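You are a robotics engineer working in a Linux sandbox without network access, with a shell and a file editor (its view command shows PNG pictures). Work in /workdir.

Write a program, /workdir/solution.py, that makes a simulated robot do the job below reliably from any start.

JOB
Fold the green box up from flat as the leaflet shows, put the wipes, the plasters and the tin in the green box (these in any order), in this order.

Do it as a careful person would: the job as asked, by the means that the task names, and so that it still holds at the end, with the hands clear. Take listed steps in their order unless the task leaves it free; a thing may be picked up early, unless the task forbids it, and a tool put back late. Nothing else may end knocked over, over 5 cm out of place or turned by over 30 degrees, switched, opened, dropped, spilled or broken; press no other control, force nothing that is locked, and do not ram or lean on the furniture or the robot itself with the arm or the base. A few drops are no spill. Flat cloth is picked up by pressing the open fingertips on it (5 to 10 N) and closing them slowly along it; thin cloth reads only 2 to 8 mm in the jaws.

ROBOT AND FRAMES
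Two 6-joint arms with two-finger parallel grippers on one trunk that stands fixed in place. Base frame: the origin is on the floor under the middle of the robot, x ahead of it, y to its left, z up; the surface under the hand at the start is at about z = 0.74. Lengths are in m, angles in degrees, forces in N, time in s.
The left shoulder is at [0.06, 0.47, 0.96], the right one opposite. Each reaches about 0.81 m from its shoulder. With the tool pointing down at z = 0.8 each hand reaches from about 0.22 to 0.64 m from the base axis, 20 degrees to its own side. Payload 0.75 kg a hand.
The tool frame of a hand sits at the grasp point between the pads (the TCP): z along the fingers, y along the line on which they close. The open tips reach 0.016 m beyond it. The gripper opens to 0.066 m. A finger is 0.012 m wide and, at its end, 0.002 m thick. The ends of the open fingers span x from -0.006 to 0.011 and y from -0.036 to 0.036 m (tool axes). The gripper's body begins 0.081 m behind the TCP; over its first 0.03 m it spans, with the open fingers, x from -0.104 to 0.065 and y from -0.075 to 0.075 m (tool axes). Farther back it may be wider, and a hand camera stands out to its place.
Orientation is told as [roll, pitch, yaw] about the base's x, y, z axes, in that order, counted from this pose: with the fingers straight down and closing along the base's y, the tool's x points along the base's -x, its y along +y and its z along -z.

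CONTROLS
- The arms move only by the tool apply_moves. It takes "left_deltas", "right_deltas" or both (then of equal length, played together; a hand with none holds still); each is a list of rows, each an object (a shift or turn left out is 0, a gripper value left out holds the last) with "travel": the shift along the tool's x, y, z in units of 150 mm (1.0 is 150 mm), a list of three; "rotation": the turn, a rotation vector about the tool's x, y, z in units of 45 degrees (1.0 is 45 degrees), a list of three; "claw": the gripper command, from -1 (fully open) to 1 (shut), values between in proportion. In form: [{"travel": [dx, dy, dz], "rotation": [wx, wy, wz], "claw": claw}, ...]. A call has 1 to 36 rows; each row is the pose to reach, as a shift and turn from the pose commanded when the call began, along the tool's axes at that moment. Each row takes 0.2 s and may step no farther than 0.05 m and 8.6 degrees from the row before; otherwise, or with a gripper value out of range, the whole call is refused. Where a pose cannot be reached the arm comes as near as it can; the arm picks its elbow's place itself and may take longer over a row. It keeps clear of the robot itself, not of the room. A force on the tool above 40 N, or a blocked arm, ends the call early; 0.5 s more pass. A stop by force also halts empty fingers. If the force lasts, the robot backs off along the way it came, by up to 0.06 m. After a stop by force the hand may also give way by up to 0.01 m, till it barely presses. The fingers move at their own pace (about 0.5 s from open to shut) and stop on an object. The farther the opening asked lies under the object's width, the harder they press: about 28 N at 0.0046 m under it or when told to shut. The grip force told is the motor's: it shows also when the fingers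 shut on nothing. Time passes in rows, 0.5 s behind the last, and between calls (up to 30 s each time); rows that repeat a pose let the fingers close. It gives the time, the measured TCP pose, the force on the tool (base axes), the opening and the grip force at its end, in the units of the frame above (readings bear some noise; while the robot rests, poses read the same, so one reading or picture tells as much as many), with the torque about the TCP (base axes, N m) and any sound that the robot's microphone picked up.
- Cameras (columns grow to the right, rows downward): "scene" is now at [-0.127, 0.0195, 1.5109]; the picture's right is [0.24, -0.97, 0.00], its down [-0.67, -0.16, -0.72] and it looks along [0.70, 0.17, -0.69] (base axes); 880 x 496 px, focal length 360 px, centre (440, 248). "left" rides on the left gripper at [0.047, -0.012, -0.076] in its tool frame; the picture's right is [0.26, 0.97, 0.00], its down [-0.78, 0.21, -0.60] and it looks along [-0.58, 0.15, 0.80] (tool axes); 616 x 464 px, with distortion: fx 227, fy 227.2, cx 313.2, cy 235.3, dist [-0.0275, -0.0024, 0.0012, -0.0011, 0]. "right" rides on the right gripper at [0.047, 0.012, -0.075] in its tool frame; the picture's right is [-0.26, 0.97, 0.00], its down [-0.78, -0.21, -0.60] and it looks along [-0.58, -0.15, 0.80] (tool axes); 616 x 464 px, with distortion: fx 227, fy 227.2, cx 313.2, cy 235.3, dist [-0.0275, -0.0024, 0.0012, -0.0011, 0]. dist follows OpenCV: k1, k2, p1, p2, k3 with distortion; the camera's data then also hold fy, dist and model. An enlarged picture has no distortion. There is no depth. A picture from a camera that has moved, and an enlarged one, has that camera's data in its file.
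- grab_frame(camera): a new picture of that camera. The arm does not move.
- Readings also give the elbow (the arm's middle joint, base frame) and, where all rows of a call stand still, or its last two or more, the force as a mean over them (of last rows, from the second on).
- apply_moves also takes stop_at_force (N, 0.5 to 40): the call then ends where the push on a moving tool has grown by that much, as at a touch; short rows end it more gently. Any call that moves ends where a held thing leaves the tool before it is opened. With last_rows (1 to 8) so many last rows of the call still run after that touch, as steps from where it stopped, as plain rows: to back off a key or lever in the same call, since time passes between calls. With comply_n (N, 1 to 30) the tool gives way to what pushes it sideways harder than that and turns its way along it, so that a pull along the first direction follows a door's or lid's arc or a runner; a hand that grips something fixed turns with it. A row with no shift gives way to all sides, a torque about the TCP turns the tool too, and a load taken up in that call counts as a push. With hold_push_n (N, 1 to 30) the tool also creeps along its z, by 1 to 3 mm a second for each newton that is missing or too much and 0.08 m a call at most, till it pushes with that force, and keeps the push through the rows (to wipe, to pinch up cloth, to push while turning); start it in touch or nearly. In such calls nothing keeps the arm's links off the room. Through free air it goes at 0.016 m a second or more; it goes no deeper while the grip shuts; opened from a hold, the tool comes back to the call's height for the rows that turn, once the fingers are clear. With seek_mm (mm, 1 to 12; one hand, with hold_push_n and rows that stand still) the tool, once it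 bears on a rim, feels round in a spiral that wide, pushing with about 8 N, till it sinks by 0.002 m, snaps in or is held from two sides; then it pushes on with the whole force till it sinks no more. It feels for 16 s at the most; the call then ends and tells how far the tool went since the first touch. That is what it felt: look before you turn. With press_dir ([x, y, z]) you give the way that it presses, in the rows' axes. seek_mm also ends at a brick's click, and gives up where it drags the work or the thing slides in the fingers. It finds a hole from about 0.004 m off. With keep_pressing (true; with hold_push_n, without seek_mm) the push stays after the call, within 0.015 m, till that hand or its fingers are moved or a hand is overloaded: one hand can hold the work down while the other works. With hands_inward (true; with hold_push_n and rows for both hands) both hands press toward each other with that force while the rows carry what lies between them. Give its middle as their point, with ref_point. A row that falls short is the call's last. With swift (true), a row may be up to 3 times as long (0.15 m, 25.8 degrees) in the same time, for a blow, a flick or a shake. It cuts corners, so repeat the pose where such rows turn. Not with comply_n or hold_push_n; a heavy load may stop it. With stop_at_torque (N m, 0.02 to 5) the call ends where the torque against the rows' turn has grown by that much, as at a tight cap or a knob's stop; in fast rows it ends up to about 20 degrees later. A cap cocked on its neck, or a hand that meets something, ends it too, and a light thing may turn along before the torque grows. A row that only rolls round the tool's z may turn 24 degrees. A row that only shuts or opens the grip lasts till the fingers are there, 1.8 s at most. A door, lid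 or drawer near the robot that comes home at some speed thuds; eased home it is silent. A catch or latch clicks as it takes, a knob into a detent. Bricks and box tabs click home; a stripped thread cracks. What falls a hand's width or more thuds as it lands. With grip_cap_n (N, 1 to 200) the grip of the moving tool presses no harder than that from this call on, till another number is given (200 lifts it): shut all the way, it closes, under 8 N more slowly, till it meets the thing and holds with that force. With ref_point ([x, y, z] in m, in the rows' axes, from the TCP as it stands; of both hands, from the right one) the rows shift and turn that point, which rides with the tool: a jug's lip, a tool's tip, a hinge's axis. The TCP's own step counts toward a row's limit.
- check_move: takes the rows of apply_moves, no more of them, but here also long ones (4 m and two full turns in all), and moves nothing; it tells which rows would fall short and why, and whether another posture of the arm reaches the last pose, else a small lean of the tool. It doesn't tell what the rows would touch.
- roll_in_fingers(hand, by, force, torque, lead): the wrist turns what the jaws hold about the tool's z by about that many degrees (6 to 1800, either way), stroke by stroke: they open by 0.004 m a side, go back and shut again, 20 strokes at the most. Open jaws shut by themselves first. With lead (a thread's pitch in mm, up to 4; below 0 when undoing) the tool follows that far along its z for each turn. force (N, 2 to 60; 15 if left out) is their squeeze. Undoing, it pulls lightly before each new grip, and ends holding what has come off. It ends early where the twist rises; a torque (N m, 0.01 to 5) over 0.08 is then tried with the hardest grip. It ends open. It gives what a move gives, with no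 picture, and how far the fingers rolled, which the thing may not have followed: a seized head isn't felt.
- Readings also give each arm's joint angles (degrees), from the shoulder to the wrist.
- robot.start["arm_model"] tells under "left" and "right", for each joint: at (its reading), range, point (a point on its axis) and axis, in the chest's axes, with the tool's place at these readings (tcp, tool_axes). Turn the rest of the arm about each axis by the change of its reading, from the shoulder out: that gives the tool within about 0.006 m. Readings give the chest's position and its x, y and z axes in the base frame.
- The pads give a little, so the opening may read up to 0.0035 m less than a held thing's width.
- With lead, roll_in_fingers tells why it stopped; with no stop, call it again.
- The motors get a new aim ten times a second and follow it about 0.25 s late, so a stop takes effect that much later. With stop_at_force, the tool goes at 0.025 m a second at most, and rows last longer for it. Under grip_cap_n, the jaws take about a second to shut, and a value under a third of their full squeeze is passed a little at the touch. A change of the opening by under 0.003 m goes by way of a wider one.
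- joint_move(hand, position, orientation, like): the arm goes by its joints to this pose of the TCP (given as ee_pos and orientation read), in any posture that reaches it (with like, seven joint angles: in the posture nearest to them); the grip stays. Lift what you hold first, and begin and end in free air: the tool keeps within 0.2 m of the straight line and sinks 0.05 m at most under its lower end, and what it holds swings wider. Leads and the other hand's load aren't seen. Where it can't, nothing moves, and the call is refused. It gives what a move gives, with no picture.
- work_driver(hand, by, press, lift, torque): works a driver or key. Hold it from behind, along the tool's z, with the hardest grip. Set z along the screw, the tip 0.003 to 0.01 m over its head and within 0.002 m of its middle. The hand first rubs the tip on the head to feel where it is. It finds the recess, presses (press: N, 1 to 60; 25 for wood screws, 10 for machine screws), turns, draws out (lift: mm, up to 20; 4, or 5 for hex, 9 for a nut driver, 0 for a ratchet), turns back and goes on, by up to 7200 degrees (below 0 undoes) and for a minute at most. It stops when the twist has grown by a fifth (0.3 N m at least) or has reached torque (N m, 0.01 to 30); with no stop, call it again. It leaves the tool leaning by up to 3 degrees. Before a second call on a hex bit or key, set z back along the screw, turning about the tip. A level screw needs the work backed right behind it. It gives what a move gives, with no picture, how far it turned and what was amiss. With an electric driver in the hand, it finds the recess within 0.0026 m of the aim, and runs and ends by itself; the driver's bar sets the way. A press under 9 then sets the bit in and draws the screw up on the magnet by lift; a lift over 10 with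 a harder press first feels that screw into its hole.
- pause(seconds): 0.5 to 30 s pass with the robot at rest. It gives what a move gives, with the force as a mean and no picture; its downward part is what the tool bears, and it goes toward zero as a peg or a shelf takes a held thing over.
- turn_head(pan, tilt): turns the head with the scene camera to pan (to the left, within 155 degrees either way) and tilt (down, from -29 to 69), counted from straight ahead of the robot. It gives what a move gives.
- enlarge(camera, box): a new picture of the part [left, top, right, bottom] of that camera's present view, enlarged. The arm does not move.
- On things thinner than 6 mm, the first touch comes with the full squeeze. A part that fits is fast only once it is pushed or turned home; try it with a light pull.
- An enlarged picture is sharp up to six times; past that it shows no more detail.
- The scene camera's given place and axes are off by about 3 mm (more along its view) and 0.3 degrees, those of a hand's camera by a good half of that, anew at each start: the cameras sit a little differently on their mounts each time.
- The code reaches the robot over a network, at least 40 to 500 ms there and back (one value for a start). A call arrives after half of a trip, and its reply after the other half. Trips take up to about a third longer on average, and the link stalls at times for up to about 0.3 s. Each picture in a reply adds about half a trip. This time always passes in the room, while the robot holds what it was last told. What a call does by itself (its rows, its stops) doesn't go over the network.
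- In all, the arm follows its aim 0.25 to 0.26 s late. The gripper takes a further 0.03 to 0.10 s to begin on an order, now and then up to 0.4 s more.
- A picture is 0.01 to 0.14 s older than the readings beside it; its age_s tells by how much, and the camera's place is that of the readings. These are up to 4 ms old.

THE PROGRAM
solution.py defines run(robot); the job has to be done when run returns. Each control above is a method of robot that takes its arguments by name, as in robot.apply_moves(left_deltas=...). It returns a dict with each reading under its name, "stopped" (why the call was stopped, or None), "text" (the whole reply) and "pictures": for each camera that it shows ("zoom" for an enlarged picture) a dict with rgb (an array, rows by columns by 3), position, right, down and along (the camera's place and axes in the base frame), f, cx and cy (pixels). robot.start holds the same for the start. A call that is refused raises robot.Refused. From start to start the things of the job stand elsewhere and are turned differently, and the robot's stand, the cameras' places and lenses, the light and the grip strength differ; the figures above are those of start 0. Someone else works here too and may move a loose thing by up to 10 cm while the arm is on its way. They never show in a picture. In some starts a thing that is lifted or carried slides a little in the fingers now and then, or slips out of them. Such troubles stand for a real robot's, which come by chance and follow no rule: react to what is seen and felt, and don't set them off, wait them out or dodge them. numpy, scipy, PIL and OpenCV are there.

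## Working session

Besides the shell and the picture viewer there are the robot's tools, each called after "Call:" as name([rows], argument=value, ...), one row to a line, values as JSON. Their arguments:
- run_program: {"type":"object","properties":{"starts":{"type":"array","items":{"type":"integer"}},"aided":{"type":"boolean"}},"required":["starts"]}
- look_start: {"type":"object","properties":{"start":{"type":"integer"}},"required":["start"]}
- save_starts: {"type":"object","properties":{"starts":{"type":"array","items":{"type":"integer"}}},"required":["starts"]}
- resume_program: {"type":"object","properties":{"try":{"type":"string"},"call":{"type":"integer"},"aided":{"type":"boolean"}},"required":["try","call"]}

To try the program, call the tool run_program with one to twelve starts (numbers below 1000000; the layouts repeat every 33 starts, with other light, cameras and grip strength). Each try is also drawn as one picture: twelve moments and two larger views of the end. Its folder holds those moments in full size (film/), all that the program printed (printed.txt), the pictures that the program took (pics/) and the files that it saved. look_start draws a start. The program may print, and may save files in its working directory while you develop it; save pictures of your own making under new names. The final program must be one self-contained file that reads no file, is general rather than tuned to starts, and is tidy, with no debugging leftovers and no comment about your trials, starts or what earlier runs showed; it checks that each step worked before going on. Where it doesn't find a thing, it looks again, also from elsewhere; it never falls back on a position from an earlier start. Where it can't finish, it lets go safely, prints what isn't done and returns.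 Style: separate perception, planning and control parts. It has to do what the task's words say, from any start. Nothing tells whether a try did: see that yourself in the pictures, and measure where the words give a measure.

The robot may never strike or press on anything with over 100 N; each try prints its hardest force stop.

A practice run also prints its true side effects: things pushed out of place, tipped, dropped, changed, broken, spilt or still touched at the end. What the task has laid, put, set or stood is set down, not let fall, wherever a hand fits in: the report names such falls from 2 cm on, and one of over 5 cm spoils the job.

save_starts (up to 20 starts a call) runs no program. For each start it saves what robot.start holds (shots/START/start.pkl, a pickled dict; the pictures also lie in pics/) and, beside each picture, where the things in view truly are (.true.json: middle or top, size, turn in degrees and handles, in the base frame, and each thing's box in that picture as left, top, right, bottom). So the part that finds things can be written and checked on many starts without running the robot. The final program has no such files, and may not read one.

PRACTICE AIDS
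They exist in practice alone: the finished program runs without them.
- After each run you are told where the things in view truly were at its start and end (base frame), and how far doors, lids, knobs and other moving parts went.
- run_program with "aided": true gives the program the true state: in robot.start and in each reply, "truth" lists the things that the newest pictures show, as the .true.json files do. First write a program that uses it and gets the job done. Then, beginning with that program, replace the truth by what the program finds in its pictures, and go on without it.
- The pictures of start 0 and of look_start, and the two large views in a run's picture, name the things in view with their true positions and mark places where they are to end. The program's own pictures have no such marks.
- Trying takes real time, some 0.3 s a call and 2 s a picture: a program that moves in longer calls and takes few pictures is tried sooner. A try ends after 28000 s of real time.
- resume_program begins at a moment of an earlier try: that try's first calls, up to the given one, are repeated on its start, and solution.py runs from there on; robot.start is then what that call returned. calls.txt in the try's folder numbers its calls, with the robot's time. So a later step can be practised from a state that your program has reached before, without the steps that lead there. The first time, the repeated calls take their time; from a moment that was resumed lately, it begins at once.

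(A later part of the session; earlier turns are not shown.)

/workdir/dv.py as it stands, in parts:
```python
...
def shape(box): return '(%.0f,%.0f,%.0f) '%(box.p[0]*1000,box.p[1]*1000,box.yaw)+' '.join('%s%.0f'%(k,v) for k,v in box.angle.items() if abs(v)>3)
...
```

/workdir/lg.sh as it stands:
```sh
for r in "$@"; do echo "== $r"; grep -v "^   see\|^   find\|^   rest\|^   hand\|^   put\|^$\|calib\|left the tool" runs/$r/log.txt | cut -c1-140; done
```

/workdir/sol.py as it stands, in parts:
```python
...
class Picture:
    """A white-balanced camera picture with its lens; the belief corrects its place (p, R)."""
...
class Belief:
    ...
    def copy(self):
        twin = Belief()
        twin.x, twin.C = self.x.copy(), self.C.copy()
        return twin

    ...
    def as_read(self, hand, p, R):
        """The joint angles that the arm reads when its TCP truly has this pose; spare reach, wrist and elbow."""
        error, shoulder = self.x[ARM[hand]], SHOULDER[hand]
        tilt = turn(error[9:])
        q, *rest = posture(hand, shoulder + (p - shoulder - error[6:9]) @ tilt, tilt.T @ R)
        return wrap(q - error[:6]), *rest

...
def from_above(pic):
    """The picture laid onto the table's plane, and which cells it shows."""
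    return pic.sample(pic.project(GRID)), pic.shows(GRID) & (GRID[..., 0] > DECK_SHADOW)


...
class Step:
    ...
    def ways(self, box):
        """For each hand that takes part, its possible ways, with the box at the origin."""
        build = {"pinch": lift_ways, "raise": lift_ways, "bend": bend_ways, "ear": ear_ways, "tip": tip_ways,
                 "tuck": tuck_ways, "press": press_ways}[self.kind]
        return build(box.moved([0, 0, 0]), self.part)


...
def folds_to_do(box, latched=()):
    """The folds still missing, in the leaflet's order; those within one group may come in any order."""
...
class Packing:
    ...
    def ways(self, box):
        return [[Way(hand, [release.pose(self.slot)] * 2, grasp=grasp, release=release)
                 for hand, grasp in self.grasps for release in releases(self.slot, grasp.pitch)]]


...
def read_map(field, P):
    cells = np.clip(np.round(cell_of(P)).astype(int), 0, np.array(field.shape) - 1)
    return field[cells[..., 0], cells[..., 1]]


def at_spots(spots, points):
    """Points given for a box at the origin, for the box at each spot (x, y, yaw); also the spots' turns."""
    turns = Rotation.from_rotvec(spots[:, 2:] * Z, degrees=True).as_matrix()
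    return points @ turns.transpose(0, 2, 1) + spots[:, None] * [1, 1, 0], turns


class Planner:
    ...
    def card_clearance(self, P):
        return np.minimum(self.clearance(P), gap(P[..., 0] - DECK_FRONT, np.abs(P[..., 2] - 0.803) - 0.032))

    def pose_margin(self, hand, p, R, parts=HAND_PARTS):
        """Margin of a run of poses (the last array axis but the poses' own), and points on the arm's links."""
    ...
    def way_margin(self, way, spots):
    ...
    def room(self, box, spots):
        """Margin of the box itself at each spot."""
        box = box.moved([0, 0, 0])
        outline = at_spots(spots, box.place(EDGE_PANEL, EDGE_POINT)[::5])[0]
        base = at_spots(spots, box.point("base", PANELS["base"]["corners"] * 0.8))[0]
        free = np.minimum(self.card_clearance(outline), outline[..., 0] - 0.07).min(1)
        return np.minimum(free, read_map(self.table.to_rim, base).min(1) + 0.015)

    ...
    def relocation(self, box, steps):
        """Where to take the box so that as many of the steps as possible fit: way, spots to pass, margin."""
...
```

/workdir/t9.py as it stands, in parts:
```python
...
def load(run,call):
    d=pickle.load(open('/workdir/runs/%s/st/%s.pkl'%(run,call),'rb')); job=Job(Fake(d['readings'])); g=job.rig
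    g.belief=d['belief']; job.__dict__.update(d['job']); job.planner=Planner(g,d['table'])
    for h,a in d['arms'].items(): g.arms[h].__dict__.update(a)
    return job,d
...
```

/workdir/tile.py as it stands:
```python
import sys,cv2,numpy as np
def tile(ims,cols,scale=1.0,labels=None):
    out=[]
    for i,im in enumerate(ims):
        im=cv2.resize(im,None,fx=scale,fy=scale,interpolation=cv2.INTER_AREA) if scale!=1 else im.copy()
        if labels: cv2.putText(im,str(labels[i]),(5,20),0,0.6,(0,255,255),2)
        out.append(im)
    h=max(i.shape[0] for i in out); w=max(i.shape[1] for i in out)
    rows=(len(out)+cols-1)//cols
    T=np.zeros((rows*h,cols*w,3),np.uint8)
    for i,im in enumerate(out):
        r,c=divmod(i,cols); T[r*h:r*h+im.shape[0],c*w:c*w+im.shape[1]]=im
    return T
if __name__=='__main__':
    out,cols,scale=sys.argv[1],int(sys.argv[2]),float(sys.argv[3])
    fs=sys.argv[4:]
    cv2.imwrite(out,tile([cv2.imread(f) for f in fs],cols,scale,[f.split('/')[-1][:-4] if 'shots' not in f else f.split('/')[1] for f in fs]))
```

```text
truly, parts that move: green box right inner wall turns from 90 (shut) to 0 (open) degrees: 0 at the start, 0 to 109.3 on the way, 96.1 at the end; green box right wall top turns from 90 (shut) to 0 (open) degrees: 0 at the start, 0 to 99.8 on the way, 83.1 at the end; green box right outer wall turns from 90 (shut) to 0 (open) degrees: 0 at the start, 0 to 94.7 on the way, 89.5 at the end; green box right front ear turns from 90 (shut) to 0 (open) degrees: 0 at the start, -4 to 145.5 on the way, 89.5 at the end; green box right back ear turns from 90 (shut) to 0 (open) degrees: 0 at the start, -5.1 to 149.7 on the way, 89.5 at the end; green box back wall turns from 90 (shut) to 0 (open) degrees: 0 at the start, 0 to 139.8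 on the way, 87.3 at the end; green box front wall turns from 90 (shut) to 0 (open) degrees: 0 at the start, 0 to 139.2 on the way, 86.6 at the end; green box left outer wall turns from 90 (shut) to 0 (open) degrees: 0 at the start, -0.2 to 94.9 on the way, 89.6 at the end
Interrupted (bend B): a pose was not reached
Done: the box is folded and holds all three goods.
END 713 t1181 (316,17,-55) F87? LF90? RF90? B87? LB90? RB90? Lo90? Lt80? Li99? Ro90? Rt83? Ri96?

start 2006: the program ran to its end; ended at 823 s after 608 calls; force stops 0; side effects: none; picture: runs/099_start2006/film.png
truly, at the start (base frame, m): green box middle [0.272, 0.066, 0.741], turned -33.0 degrees; wipes middle [0.451, -0.155, 0.762], turned -53.0 degrees; green box inside top [0.275, 0.07, 0.743], turned -33.0 degrees; plasters middle [0.512, -0.103, 0.759], turned -50.0 degrees; tin middle [0.573, -0.051, 0.761], turned -50.0 degrees; green box back wall middle [0.322, 0.142, 0.741], turned to 0.0 degrees (shut 90.0, open 0.0); green box left back ear middle [0.22, 0.208, 0.741], turned to 0.0 degrees (shut 90.0, open 0.0); green box right back ear middle [0.424, 0.073, 0.741], turned to 0.0 degrees (shut 90.0, open 0.0); green box left outer wall middle [0.166, 0.137, 0.741], turned to 0.0 degrees (shut 90.0, open 0.0); green box right outer wall middle [0.379, -0.004, 0.741], turned to 0.0 degrees (shut 90.0, open 0.0); green box left wall top middle [0.139, 0.155, 0.741], turned to 0.0 degrees (shut 90.0, open 0.0); green box front wall middle [0.222, -0.009, 0.741], turned to 0.0 degrees (shut 90.0, open 0.0); green box right wall top middle [0.406, -0.022, 0.741], turned to 0.0 degrees (shut 90.0, open 0.0); green box right inner wall middle [0.432, -0.039, 0.741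], turned to 0.0 degrees (shut 90.0, open 0.0); green box right front ear middle [0.325, -0.075, 0.741], turned to 0.0 degrees (shut 90.0, open 0.0); small bamboo board middle [0.516, -0.1, 0.743], turned -50.0 degrees
truly, at the end (base frame, m): green box middle [0.323, 0.008, 0.741], turned -51.0 degrees; wipes middle [0.3, 0.039, 0.758], turned -139.0 degrees; green box inside top [0.326, 0.011, 0.743], turned -51.0 degrees; plasters middle [0.346, 0.003, 0.755], turned -141.0 degrees; tin middle [0.354, -0.049, 0.757], turned -125.0 degrees; box leaflet middle [0.488, 0.613, 0.873], turned -45.0 degrees
truly, parts that move: green box back wall turns from 90 (shut) to 0 (open) degrees: 0 at the start, 0 to 141.8 on the way, 87 at the end; green box left back ear turns from 90 (shut) to 0 (open) degrees: 0 at the start, -9.5 to 151.5 on the way, 89.5 at the end; green box right back ear turns from 90 (shut) to 0 (open) degrees: 0 at the start, -9.5 to 150.1 on the way, 89.5 at the end; green box left outer wall turns from 90 (shut) to 0 (open) degrees: 0 at the start, 0 to 94.6 on the way, 89.6 at the end; green box right outer wall turns from 90 (shut) to 0 (open) degrees: 0 at the start, 0 to 94.7 on the way, 89.5 at the end; green box left wall top turns from 90 (shut) to 0 (open) degrees: 0 at the start, 0 to 99.4 on the way, 79.9 at the end; green box front wall turns from 90 (shut) to 0 (open) degrees: 0 at the start, 0 to 139.9 on the way, 86.6 at the end; green box right wall top turns from 90 (shut) to 0 (open) degrees: 0 at the start, 0 to 99.9 on the way, 87.1 at the end
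Done: the box is folded and holds all three goods.
END 608 t821 (323,8,-51) F87? LF90? RF90? B87? LB90? RB90? Lo90? Lt80? Li99? Ro90? Rt87? Ri92?

start 2007: the program ran to its end; ended at 974 s after 592 calls; force stops 0; side effects: none; picture: runs/099_start2007/film.png
truly, at the start (base frame, m): green box middle [0.313, 0.228, 0.741], turned -29.0 degrees; wipes middle [0.42, -0.064, 0.762], turned -52.0 degrees; green box inside top [0.314, 0.232, 0.743], turned -29.0 degrees; plasters middle [0.48, -0.011, 0.759], turned -49.0 degrees; tin middle [0.54, 0.042, 0.761], turned -48.0 degrees; small bamboo board middle [0.484, -0.007, 0.743], turned -48.0 degrees; green box right front ear middle [0.375, 0.09, 0.741], turned to 0.0 degrees (shut 90.0, open 0.0); green box right back ear middle [0.463, 0.246, 0.741], turned to 0.0 degrees (shut 90.0, open 0.0); green box back wall middle [0.357, 0.307, 0.741], turned to 0.0 degrees (shut 90.0, open 0.0); green box front wall middle [0.268, 0.149, 0.741], turned to 0.0 degrees (shut 90.0, open 0.0); green box right inner wall middle [0.479, 0.134, 0.741], turned to 0.0 degrees (shut 90.0, open 0.0); green box right wall top middle [0.452, 0.15, 0.741], turned to 0.0 degrees (shut 90.0, open 0.0); green box right outer wall middle [0.424, 0.166, 0.741], turned to 0.0 degrees (shut 90.0, open 0.0); orange t-shirt middle [0.649, 0.181, 0.792], its own corners (two of the hem, then the upper outer ends) [[0.708, 0.276, 0.795], [0.76, 0.221, 0.79], [0.717, 0.154, 0.791], [0.625, 0.248, 0.793]], the middle of its top edge [0.726, 0.261, 0.791], 28% lying open; green box left back ear middle [0.25, 0.366, 0.741], turned to 0.0 degrees (shut 90.0, open 0.0); soap pump leaflet middle [0.771, 0.401, 0.873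], turned -45.0 degrees
truly, at the end (base frame, m): green box middle [0.334, 0.079, 0.741], turned 40.0 degrees; wipes middle [0.304, 0.049, 0.758], turned -50.0 degrees; green box inside top [0.331, 0.082, 0.743], turned 40.0 degrees; plasters middle [0.328, 0.102, 0.755], turned 141.0 degrees; tin middle [0.391, 0.111, 0.757], turned -133.0 degrees; box leaflet middle [0.453, 0.714, 0.873], turned -45.0 degrees
truly, parts that move: green box right front ear turns from 90 (shut) to 0 (open) degrees: 0 at the start, -5.7 to 149 on the way, 89.5 at the end; green box right back ear turns from 90 (shut) to 0 (open) degrees: 0 at the start, -6.3 to 150 on the way, 89.5 at the end; green box back wall turns from 90 (shut) to 0 (open) degrees: 0 at the start, 0 to 140.6 on the way, 88.9 at the end; green box front wall turns from 90 (shut) to 0 (open) degrees: 0 at the start, 0 to 140.3 on the way, 87 at the end; green box right inner wall turns from 90 (shut) to 0 (open) degrees: 0 at the start, -0.1 to 110 on the way, 98.5 at the end; green box right wall top turns from 90 (shut) to 0 (open) degrees: 0 at the start, -0.1 to 99.7 on the way, 80.7 at the end; green box right outer wall turns from 90 (shut) to 0 (open) degrees: 0 at the start, 0 to 94.3 on the way, 89.6 at the end; green box left back ear turns from 90 (shut) to 0 (open) degrees: 0 at the start, -6.3 to 150.7 on the way, 89.5 at the end
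Done: the box is folded and holds all three goods.
END 592 t969 (334,79,40) F87? LF90? RF90? B89? LB90? RB90? Lo90? Lt85? Li94? Ro90? Rt81? Ri98?

start 2008: the program ran to its end; ended at 967 s after 707 calls; force stops 0; side effects: none; picture: runs/099_start2008/film.png
truly, at the start (base frame, m): green box middle [0.309, 0.104, 0.741], turned -64.0 degrees; wipes middle [0.456, -0.154, 0.762], turned -47.0 degrees; green box inside top [0.312, 0.106, 0.743], turned -64.0 degrees; plasters middle [0.511, -0.095, 0.759], turned -44.0 degrees; tin middle [0.565, -0.037, 0.761], turned -43.0 degrees; green box left back ear middle [0.335, 0.253, 0.741], turned to 0.0 degrees (shut 90.0, open 0.0); green box back wall middle [0.39, 0.144, 0.741], turned to 0.0 degrees (shut 90.0, open 0.0); green box left outer wall middle [0.253, 0.219, 0.741], turned to 0.0 degrees (shut 90.0, open 0.0); green box left wall top middle [0.239, 0.248, 0.741], turned to 0.0 degrees (shut 90.0, open 0.0); green box left inner wall middle [0.225, 0.277, 0.741], turned to 0.0 degrees (shut 90.0, open 0.0); green box right back ear middle [0.443, 0.034, 0.741], turned to 0.0 degrees (shut 90.0, open 0.0); green box left front ear middle [0.175, 0.175, 0.741], turned to 0.0 degrees (shut 90.0, open 0.0); green box front wall middle [0.227, 0.065, 0.741], turned to 0.0 degrees (shut 90.0, open 0.0); green box right outer wall middle [0.365, -0.01, 0.741], turned to 0.0 degrees (shut 90.0, open 0.0); green box right front ear middle [0.282, -0.044, 0.741], turned to 0.0 degrees (shut 90.0, open 0.0); green box right wall top middle [0.379, -0.039, 0.741], turned to 0.0 degrees (shut 90.0, open 0.0)
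truly, at the end (base frame, m): green box middle [0.309, 0.012, 0.741], turned -62.0 degrees; wipes middle [0.305, 0.055, 0.758], turned -152.0 degrees; green box inside top [0.313, 0.014, 0.743], turned -62.0 degrees; plasters middle [0.334, 0.003, 0.755], turned 26.0 degrees; tin middle [0.329, -0.05, 0.757], turned -168.0 degrees; green box right wall top middle [0.353, -0.072, 0.8], turned to 83.0 degrees (shut 90.0, open 0.0); green box front wall middle [0.253, -0.017, 0.771], turned to 86.8 degrees (shut 90.0, open 0.0); green box right front ear middle [0.322, -0.088, 0.771], turned to 89.5 degrees (shut 90.0, open 0.0); green box right inner wall middle [0.352, -0.069, 0.772], turned to 96.2 degrees (shut 90.0, open 0.0); green box right outer wall middle [0.355, -0.075, 0.771], turned to 89.5 degrees (shut 90.0, open 0.0); green box right back ear middle [0.385, -0.055, 0.771], turned to 89.5 degrees (shut 90.0, open 0.0); green box left wall top middle [0.265, 0.097, 0.8], turned to 81.0 degrees (shut 90.0, open 0.0); green box back wall middle [0.365, 0.042, 0.771], turned to 87.2 degrees (shut 90.0, open 0.0); green box left front ear middle [0.233, 0.08, 0.771], turned to 89.5 degrees (shut 90.0, open 0.0); green box left inner wall middle [0.267, 0.093, 0.772], turned to 98.2 degrees (shut 90.0, open 0.0); green box left outer wall middle [0.263, 0.1, 0.771], turned to 89.6 degrees (shut 90.0, open 0.0)
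truly, parts that move: green box left back ear turns from 90 (shut) to 0 (open) degrees: 0 at the start, -4.7 to 150 on the way, 89.5 at the end; green box back wall turns from 90 (shut) to 0 (open) degrees: 0 at the start, 0 to 139.4 on the way, 87.2 at the end; green box left outer wall turns from 90 (shut) to 0 (open) degrees: 0 at the start, 0 to 92.9 on the way, 89.6 at the end; green box left wall top turns from 90 (shut) to 0 (open) degrees: 0 at the start, 0 to 98.7 on the way, 81 at the end; green box left inner wall turns from 90 (shut) to 0 (open) degrees: 0 at the start, 0 to 108.8 on the way, 98.2 at the end; green box right back ear turns from 90 (shut) to 0 (open) degrees: 0 at the start, -4.7 to 151.7 on the way, 89.5 at the end; green box left front ear turns from 90 (shut) to 0 (open) degrees: 0 at the start, -5.2 to 152.4 on the way, 89.5 at the end; green box front wall turns from 90 (shut) to 0 (open) degrees: 0 at the start, 0 to 139.3 on the way, 86.8 at the end
Interrupted (bend B): a pose was not reached
Interrupted (tip R): a pose was not reached
Done: the box is folded and holds all three goods.
END 707 t967 (309,12,-62) F87 LF90 RF90 B87 LB90? RB90 Lo90 Lt81 Li98 Ro90 Rt83 Ri96

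start 2010: the program ran to its end; ended at 963 s after 639 calls; force stops 0; side effects: none; picture: runs/099_start2010/film.png
truly, at the start (base frame, m): green box middle [0.297, 0.153, 0.741], turned -39.0 degrees; wipes middle [0.464, -0.169, 0.762], turned -46.0 degrees; green box inside top [0.3, 0.156, 0.743], turned -39.0 degrees; plasters middle [0.518, -0.109, 0.759], turned -42.0 degrees; tin middle [0.572, -0.05, 0.761], turned -42.0 degrees; green box right outer wall middle [0.397, 0.074, 0.741], turned to 0.0 degrees (shut 90.0, open 0.0); green box front wall middle [0.241, 0.082, 0.741], turned to 0.0 degrees (shut 90.0, open 0.0); green box back wall middle [0.354, 0.224, 0.741], turned to 0.0 degrees (shut 90.0, open 0.0); green box right front ear middle [0.337, 0.007, 0.741], turned to 0.0 degrees (shut 90.0, open 0.0); green box right wall top middle [0.422, 0.054, 0.741], turned to 0.0 degrees (shut 90.0, open 0.0); green box right back ear middle [0.448, 0.147, 0.741], turned to 0.0 degrees (shut 90.0, open 0.0); green box right inner wall middle [0.447, 0.034, 0.741], turned to 0.0 degrees (shut 90.0, open 0.0); green box left outer wall middle [0.198, 0.233, 0.741], turned to 0.0 degrees (shut 90.0, open 0.0); green box left front ear middle [0.146, 0.16, 0.741], turned to 0.0 degrees (shut 90.0, open 0.0); green box left back ear middle [0.257, 0.299, 0.741], turned to 0.0 degrees (shut 90.0, open 0.0); small bamboo board middle [0.521, -0.106, 0.743], turned -42.0 degrees
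truly, at the end (base frame, m): green box middle [0.344, 0.044, 0.741], turned 24.0 degrees; wipes middle [0.306, 0.029, 0.758], turned 114.0 degrees; green box inside top [0.343, 0.048, 0.743], turned 24.0 degrees; plasters middle [0.354, 0.066, 0.755], turned 115.0 degrees; tin middle [0.406, 0.065, 0.757], turned -48.0 degrees; box leaflet middle [0.476, 0.594, 0.873], turned -48.0 degrees
truly, parts that move: green box right outer wall turns from 90 (shut) to 0 (open) degrees: 0 at the start, 0 to 94.1 on the way, 89.6 at the end; green box front wall turns from 90 (shut) to 0 (open) degrees: 0 at the start, 0 to 140.7 on the way, 89.8 at the end; green box back wall turns from 90 (shut) to 0 (open) degrees: 0 at the start, 0 to 139.7 on the way, 91 at the end; green box right front ear turns from 90 (shut) to 0 (open) degrees: 0 at the start, -7.8 to 149.3 on the way, 89.5 at the end; green box right wall top turns from 90 (shut) to 0 (open) degrees: 0 at the start, -0.1 to 99 on the way, 79.9 at the end; green box right back ear turns from 90 (shut) to 0 (open) degrees: 0 at the start, -4.9 to 148.9 on the way, 89.6 at the end; green box right inner wall turns from 90 (shut) to 0 (open) degrees: 0 at the start, -0.1 to 110.4 on the way, 99.3 at the end; green box left outer wall turns from 90 (shut) to 0 (open) degrees: 0 at the start, 0 to 94.9 on the way, 89.5 at the end
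Interrupted (pack the wipes): stopped in row 8 (right hand): the held thing left the tool; the commanded pose is now the measured 
Done: the box is folded and holds all three goods.
END 639 t959 (344,44,24) F90? LF90? RF90? B91? LB90? RB90? Lo90? Lt84? Li95? Ro90? Rt80? Ri99?

start 2012: the program ran to its end; ended at 794 s after 578 calls; force stops 0; side effects: none; picture: runs/099_start2012/film.png
truly, at the start (base frame, m): green box middle [0.267, 0.181, 0.741], turned -26.0 degrees; wipes middle [0.451, -0.091, 0.762], turned -46.0 degrees; green box inside top [0.269, 0.185, 0.743], turned -26.0 degrees; plasters middle [0.506, -0.032, 0.759], turned -43.0 degrees; tin middle [0.56, 0.027, 0.761], turned -43.0 degrees; green box right front ear middle [0.337, 0.047, 0.741], turned to 0.0 degrees (shut 90.0, open 0.0); small bamboo board middle [0.509, -0.028, 0.743], turned -43.0 degrees; green box right inner wall middle [0.439, 0.096, 0.741], turned to 0.0 degrees (shut 90.0, open 0.0); green box right wall top middle [0.411, 0.11, 0.741], turned to 0.0 degrees (shut 90.0, open 0.0); green box right outer wall middle [0.382, 0.125, 0.741], turned to 0.0 degrees (shut 90.0, open 0.0); green box front wall middle [0.227, 0.1, 0.741], turned to 0.0 degrees (shut 90.0, open 0.0); green box back wall middle [0.307, 0.262, 0.741], turned to 0.0 degrees (shut 90.0, open 0.0); green box right back ear middle [0.416, 0.207, 0.741], turned to 0.0 degrees (shut 90.0, open 0.0); green box left back ear middle [0.197, 0.315, 0.741], turned to 0.0 degrees (shut 90.0, open 0.0); box leaflet middle [0.468, 0.646, 0.873], turned -44.0 degrees
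truly, at the end (base frame, m): green box middle [0.342, 0.103, 0.741], turned -6.0 degrees; wipes middle [0.303, 0.116, 0.758], turned -95.0 degrees; green box inside top [0.342, 0.107, 0.743], turned -6.0 degrees; plasters middle [0.364, 0.122, 0.755], turned 82.0 degrees; tin middle [0.405, 0.088, 0.757], turned 5.0 degrees; box leaflet middle [0.468, 0.646, 0.873], turned -44.0 degrees
truly, parts that move: green box right front ear turns from 90 (shut) to 0 (open) degrees: 0 at the start, -8.2 to 150.4 on the way, 89.5 at the end; green box right inner wall turns from 90 (shut) to 0 (open) degrees: 0 at the start, -0.1 to 109 on the way, 96.7 at the end; green box right wall top turns from 90 (shut) to 0 (open) degrees: 0 at the start, -0.1 to 99.9 on the way, 82.5 at the end; green box right outer wall turns from 90 (shut) to 0 (open) degrees: 0 at the start, 0 to 94.4 on the way, 89.5 at the end; green box front wall turns from 90 (shut) to 0 (open) degrees: 0 at the start, 0 to 141 on the way, 88 at the end; green box back wall turns from 90 (shut) to 0 (open) degrees: 0 at the start, 0 to 142.5 on the way, 88.7 at the end; green box right back ear turns from 90 (shut) to 0 (open) degrees: 0 at the start, -10.7 to 149.5 on the way, 89.5 at the end; green box left back ear turns from 90 (shut) to 0 (open) degrees: 0 at the start, -10.7 to 149.3 on the way, 89.5 at the end
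Done: the box is folded and holds all three goods.
END 578 t793 (342,103,-6) F88? LF90? RF90? B89? LB90? RB90? Lo90? Lt80? Li99? Ro90? Rt82? Ri97?
```

```bash
cd /workdir; sh lg.sh 099_start2004 | grep -v "^ *[0-9]* s  " | cut -c1-150; tail -32 runs/099_start2018/log.txt | cut -c1-170; python3 - <<'EOF'
import json,glob
for f in glob.glob('/workdir/shots/24/pics/*scene*.true.json')+glob.glob('/workdir/shots/24/*scene*.true.json'):
    d=json.load(open(f)); 
    for t in (d if isinstance(d,list) else d.get('things',d)):
        if not t['name'].startswith('green'): print(t)
EOF
```

```text
== 099_start2004
17 t26 pinch B  | (303,175,-72) 
37 t58 pinch B  | (297,176,-72) B14
56 t89 pinch B  | (293,175,-71) B27
76 t119 raise B  | (288,175,-71) B34
90 t140 bend B  | (278,171,-71) B53
  !! 100 [('left hand out of reach, approached as far as the arm can', "row 3 (row 3: the arm would meet the robot's body; short by 0.003 m 
  !! refused 101 it found no way there; nothing moved
Interrupted (bend B): a pose was not reached
  !! 103 [('left hand out of reach, approached as far as the arm can', "row 1 (row 1: the arm would meet the robot's body; short by 0.022 m 
112 t174 move {'wall': 'B'} -> [ 357.  197. -235.] | (248,165,-70) B66
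125 t202 bend B  | (351,190,125) B65
140 t227 pinch F  | (351,191,125) B78
160 t259 pinch F  | (346,190,125) F18 B78
178 t287 pinch F  | (342,189,126) F29 B78
195 t315 raise F  | (340,186,126) F37 B78
209 t336 bend F  | (329,179,126) F56 B77
223 t362 ear LF  | (326,176,126) F76 B77
238 t392 ear RF  | (327,184,121) F76 LF77 B77
251 t416 ear LB  | (339,180,128) F75 LF77 RF76 B77
265 t450 move {'wall': 'F'} -> [ 411.  214. -167.] | (330,178,133) F75 LF77 RF76 B76 LB78
278 t470 ear RB  | (403,204,-168) F75 LF77 RF76 B76 LB78
292 t494 move {'wall': 'F'} -> [400. 158. -97.] | (409,197,-172) F75 LF77 RF76 B76 LB78 RB78
305 t515 tip L {'wall': 'F'} | (394,150,-98) F73 LF77 RF76 B76 LB78 RB77
319 t544 move {'wall': 'F'} -> [ 448.  185. -113.] | (396,150,-98) F72 LF76 RF76 B74 LB77 RB77 Lo46
333 t569 move {'wall': 'F'} -> [ 467.  171. -113.] | (443,181,-113) F70 LF76 RF76 B74 LB77 RB77 Lo45
346 t583 move {'wall': 'F'} -> [ 500.  169. -112.] | (462,164,-112) F66 LF76 RF76 B74 LB77 RB77 Lo45
359 t598 move {'wall': 'F'} -> [369. 376. -52.] | (495,161,-112) F63 LF76 RF76 B74 LB77 RB77 Lo45
382 t633 move {'wall': 'F'} -> [ 396.  229. -102.] | (391,328,-58) F60 LF77 RF76 B73 LB78 RB77 Lo58
395 t651 bend F  | (395,223,-102) F60 LF77 RF76 B73 LB78 RB77 Lo46
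408 t675 move {'wall': 'B'} -> [ 415.  112. -281.] | (395,226,-102) F76 LF77 RF76 B73 LB77 RB77 Lo42
422 t703 tip R {'wall': 'B'} | (408,105,79) F76 LF77 RF76 B73 LB77 RB77 Lo42
436 t733 move {'wall': 'B'} -> [ 387.   65. -311.] | (409,105,79) F72 LF77 RF75 B72 LB77 RB77 Lo42 Ro45
464 t787 tuck R {'lean': 9} | (383,62,49) F72 LF77 RF75 B70 LB77 RB77 Lo42 Ro45
  !! 515 [('heard', 'click, click')]
525 t885 move {'wall': 'B'} -> [ 371.   65. -445.] | (381,61,50) F87 LF83 RF90 B88? LB83 RB90 Lo42 Ro90 Rt80 Ri99
539 t922 tuck L {'lean': 9} | (367,57,-85) F87 LF83 RF90 B87 LB83 RB90 Lo42 Ro90 Rt80 Ri99
  !! 576 [('heard', 'click, click')]
598 t1014 move {'wall': 'F'} -> [ 330.   12. -415.] | (370,52,-85) F87? LF90? RF90? B87? LB90? RB90? Lo90? Lt80? Li99? Ro90? Rt83? Ri96?
613 t1056 pack tin right spin30 p-34 r0 w66 slot[ 58. -12.] | (323,9,-55) F87? LF90? RF90? B87? LB90? RB90? Lo90? Lt80? Li99? Ro90? Rt83? Ri
   set 644 t[53 -9 16]
647 t1099 pack plasters right spin0 p0 r0 w60 slot[ 0. 18.] | (322,8,-55) F87? LF90? RF90? B87? LB90? RB90? Lo90? Lt80? Li99? Ro90? Rt83? Ri
   set 674 t[ 56 -10  16] p[ 0 17 14]y0
677 t1135 pack wipes right spin0 p0 r0 w64 slot[-50.   0.] | (322,8,-55) F87 LF90 RF90 B87 LB90? RB90? Lo90 Lt80 Li99 Ro90 Rt83 Ri96
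   set 700 t[ 64 -10  16] p[14 20 14]y3 w[-42   0  17]y0
Done: the box is folded and holds all three goods.
END 713 t1181 (316,17,-55) F87? LF90? RF90? B87? LB90? RB90? Lo90? Lt80? Li99? Ro90? Rt83? Ri96?
   set 521 t[ 58 -10  16]
   see 523 sl s205 d0.07 err 3.4 -2.9 -0.5 
   put  524 tin l 1.00 [ 4.3 -2.6  0.1] y+0
 714 s  packing the plasters
   find 526 plasters s 1.00 [ 6.3 -4.7 -3.2] y+1
524 t714 pack plasters left spin180 p-34 r0 w60 slot[ 4. 15.] | (347,166,24) F87 LF90? RF90 B87 LB90? RB90 Lo90 Lt81 Li98 Ro90 Rt80 Ri99
   rest 529 plasters l 1.00 [ 4.4 -3.2 -2.7] y-0
   rest 531 plasters l 1.00 [ 4.5 -3.6 -2.1] y-0
   see 538 sl s179 d0.11 err 3.5 -2.5 -0.4 
   hand 539 plasters l 1.00 [ 3.  -1.8 -1. ] y+1
   set 546 t[ 65 -11  16] p[ 3 13 14]y0
   see 548 sl s209 d0.07 err 3.9 -3.2 -0.3 
   put  549 plasters l 0.67 [ 4.1 -3.1  0.4] y+0
   put  550 plasters s 0.83 [ 4.6 -3.  -0.4] y-0
 742 s  packing the wipes
   find 552 wipes s 1.00 [ 5.  -4.3 -3. ] y+0
 742 s  pulling the wipes within reach
Left for now: no way found to take the wipes
   see 555 s s190 d0.06 err 3.8 -3.0 -0.3 
   find 557 tin s 1.00 [ 3.9 -3.8  1.3] y+0
   find 559 plasters s 1.00 [ 3.7 -3.4  0.6] y-1
   find 561 wipes s 1.00 [ 5.  -4.4 -2.9] y+0
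 749 s  packing the wipes
   find 563 wipes s 1.00 [ 5.  -4.4 -3. ] y+0
 749 s  pulling the wipes within reach
Left for now: no way found to take the wipes
   see 564 s s190 d0.06 err 3.8 -3.0 -0.3 
   find 566 tin s 1.00 [ 3.8 -3.8  1.3] y+0
   find 568 plasters s 1.00 [ 3.9 -3.3  0.5] y-1
   find 570 wipes s 1.00 [ 5.  -4.4 -2.9] y+0
Not done: putting the wipes in
END 570 t749 (349,167,24) F87? LF90? RF90? B87 LB90? RB90 Lo90? Lt81? Li98? Ro90? Rt80 Ri99?
{'name': 'wipes', 'centre': [0.453, -0.158, 0.762], 'size': [0.086, 0.046, 0.03], 'yaw': -54.0, 'tilt': 0, 'foot_top_z': [0.747, 0.777], 'box': [457, 230, 497, 267]}
{'name': 'plasters', 'centre': [0.515, -0.107, 0.759], 'size': [0.07, 0.042, 0.024], 'yaw': -51.0, 'tilt': 0, 'foot_top_z': [0.747, 0.771], 'box': [437, 217, 467, 246]}
{'name': 'tin', 'centre': [0.577, -0.057, 0.761], 'size': [0.05, 0.05, 0.028], 'yaw': -51.0, 'tilt': 0, 'foot_top_z': [0.747, 0.775], 'box': [421, 204, 440, 225]}
{'name': 'small bamboo board', 'centre': [0.519, -0.104, 0.743], 'size': [0.11, 0.25, 0.007], 'yaw': -51.0, 'tilt': 0, 'foot_top_z': [0.74, 0.747], 'box': [403, 199, 503, 276]}
```

View /workdir/runs/099_start2004/film.png

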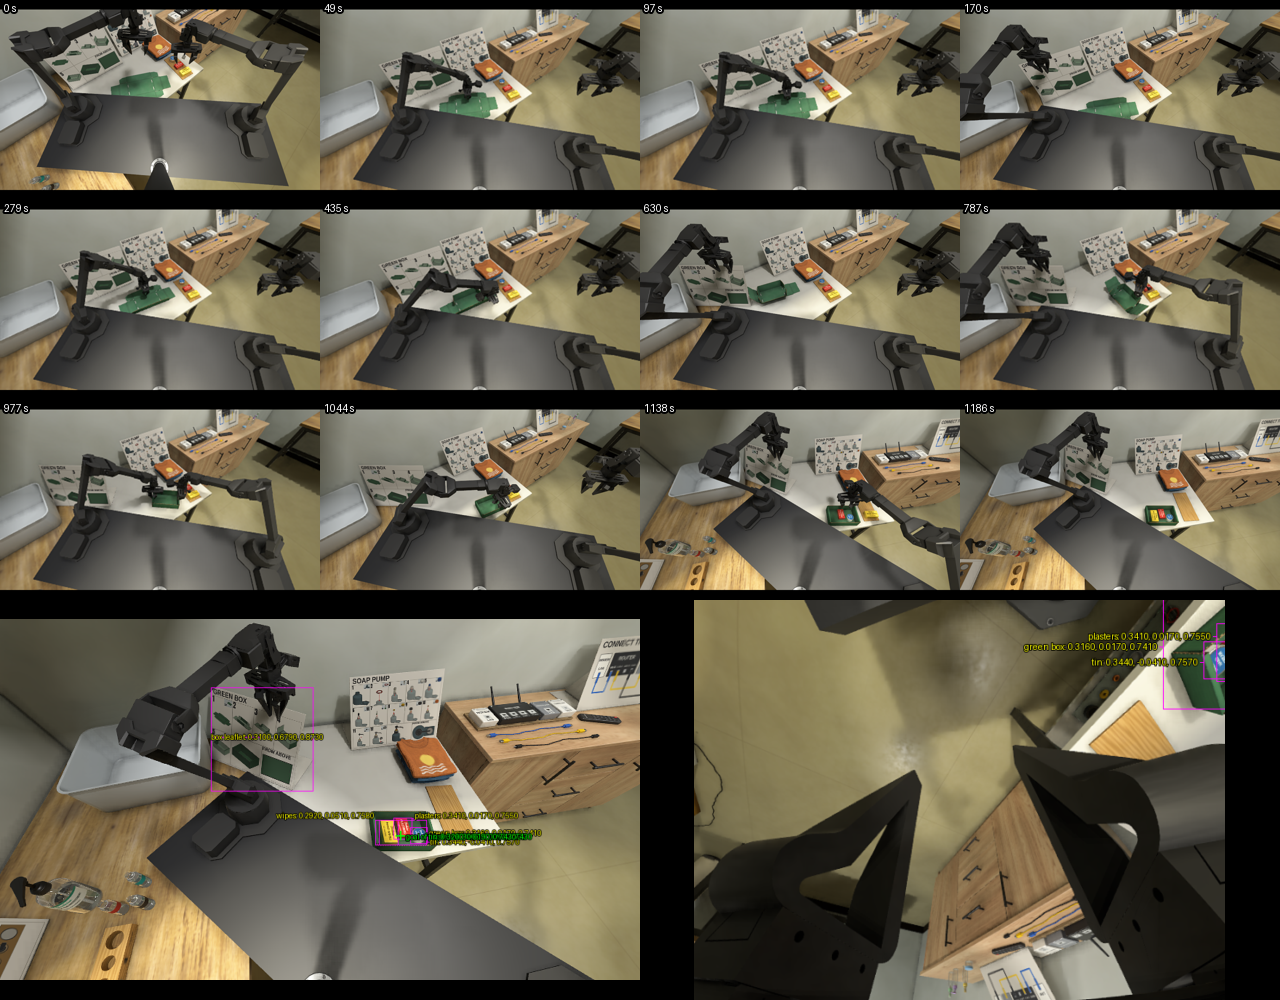

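```bash
cd /workdir; cat > t12.py <<'EOF'
from t9 import *
import json
def overview(run):
    f=sorted(glob.glob('/workdir/runs/%s/pics/*_scene.png'%run))[1 if False else 0]
    return f
ims=[];labs=[]
for run in sys.argv[1:]:
    run=os.path.basename(run); c=min(int(os.path.basename(f)[:-4]) for f in glob.glob('/workdir/runs/%s/st/*.pkl'%run))
    job,d=load(run,c); m=job.planner.table
    fs=[f for f in sorted(glob.glob('/workdir/runs/%s/pics/*_scene.png'%run)) if not os.path.basename(f).startswith('000')]
    j=json.load(open(fs[0][:-4]+'.json')); j['rgb']=cv2.imread(fs[0])[...,::-1]; pic=Picture(j,'scene')
    col,sh=from_above(pic); im=np.clip(col*150,0,255).astype(np.uint8)[...,::-1].copy()
    im=cv2.resize(im,None,fx=2,fy=2)
    for f,cc in ((m.to_low,(255,0,0)),(m.to_tall,(0,0,255)),(m.to_rim,(0,255,255))):
        k=cv2.resize((f<0 if cc!=(0,255,255) else f>0).astype(np.uint8),None,fx=2,fy=2,interpolation=cv2.INTER_NEAREST)
        cv2.drawContours(im,cv2.findContours(k,cv2.RETR_LIST,cv2.CHAIN_APPROX_NONE)[0],-1,cc,1)
    ims.append(im[::-1,::-1][:340,:520].copy()); labs.append(run[-4:])
from tile import tile
cv2.imwrite('v/a.png',tile(ims,4 if len(ims)>4 else 2,0.8 if len(ims)>4 else 1.5,labs))
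EOF
sed -i 's/^from t9 import \*/from t9 import *\nimport glob,os/' t12.py; python3 t12.py runs/099_start* runs/097_start*
cat > t10.py <<'EOF'
from t9 import *
for call in (319,333,346,359):
    job,d=load('099_start2004',call); P=job.planner; box=job.box
    groups=folds_to_do(box,[]); s=groups[0][0]; steps=[x for g in groups for x in g]
    print(call,(box.state[:3]*[1e3,1e3,1]).round(),box.state[3:].round(),s.name,[round(P.way_margin(w,box.state[None,:3])[0]*1e3) for w in s.ways(box)[0]], 'room %.0f'%(P.room(box,box.state[None,:3])[0]*1e3))
    for w in s.ways(box)[0][:1]:
        spots=box.state[None,:3]; p,turns=at_spots(spots,w.points); m,links=P.pose_margin('left',p,turns[:,None]@w.axes)
        swept=at_spots(spots,w.swept.reshape(-1,3))[0].reshape(1,*w.swept.shape[:2],1,3)
        q,spare=job.rig.belief.as_read('left',p-(turns[:,None]@w.axes)@TIP,turns[:,None]@w.axes)[:2]
        print('   pose %.0f'%(m[0]*1e3),'rim',read_map(P.table.to_rim,at_spots(spots,w.support)[0])*1e3,'apart %.0f'%((np.linalg.norm(swept-links[:,1:,None],axis=-1).min()-LINK_RADIUS)*1e3),'card %.0f'%(P.card_clearance(swept).min()*1e3),'joints',(np.minimum(q-JOINT_LOW,JOINT_HIGH-q)*JOINT_WORTH).min(1).round(3),'spare',spare.min().round(3))
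    way,path,better=P.relocation(box,steps); print('   ->',(path[-1]*[1e3,1e3,1]).round(),round(better*1e3))
job,d=load('099_start2018',550) if os.path.exists('runs/099_start2018/st/550.pkl') else (None,None)
EOF
sed -i '1a import os' t10.py; python3 t10.py; ls runs/099_start2018/st | sort -n | tail -4
```

```text
319 [403. 155. -98.] [71. 78. 74. 76. 76. 78. 43.  2.  3. -2.  2.  2.] tip R [-1000, -646] room 39
   pose -1000 rim [[114.91]] apart 63 card 35 joints [[ 0.3  -0.04  0.03  0.17 -0.01 -0.02]] spare -0.032
   -> [ 448.  185. -113.] 34
333 [ 452.  186. -113.] [68. 78. 74. 77. 75. 78. 41.  3.  3. -2.  3.  2.] tip R [7, -472] room 25
   pose 7 rim [[139.89]] apart 91 card 39 joints [[0.3  0.04 0.15 0.27 0.03 0.01]] spare 0.064
   -> [ 467.  171. -113.] 28
346 [ 470.  169. -112.] [64. 78. 74. 76. 75. 77. 41.  3.  3. -2.  2.  1.] tip R [-45, -580] room 31
   pose -45 rim [[115.88]] apart 94 card 39 joints [[ 0.3   0.03  0.16  0.25  0.03 -0.01]] spare 0.051
   -> [ 500.  169. -112.] 17
359 [ 504.  166. -112.] [60. 78. 74. 77. 75. 77. 39.  3.  3. -2.  2.  1.] tip R [-90, -653] room 21
   pose -90 rim [[92.94]] apart 96 card 16 joints [[ 0.31  0.03  0.17  0.25  0.03 -0.02]] spare 0.049
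   -> [369. 376. -52.] 15
524.pkl
550.pkl
561.pkl
570.pkl
```

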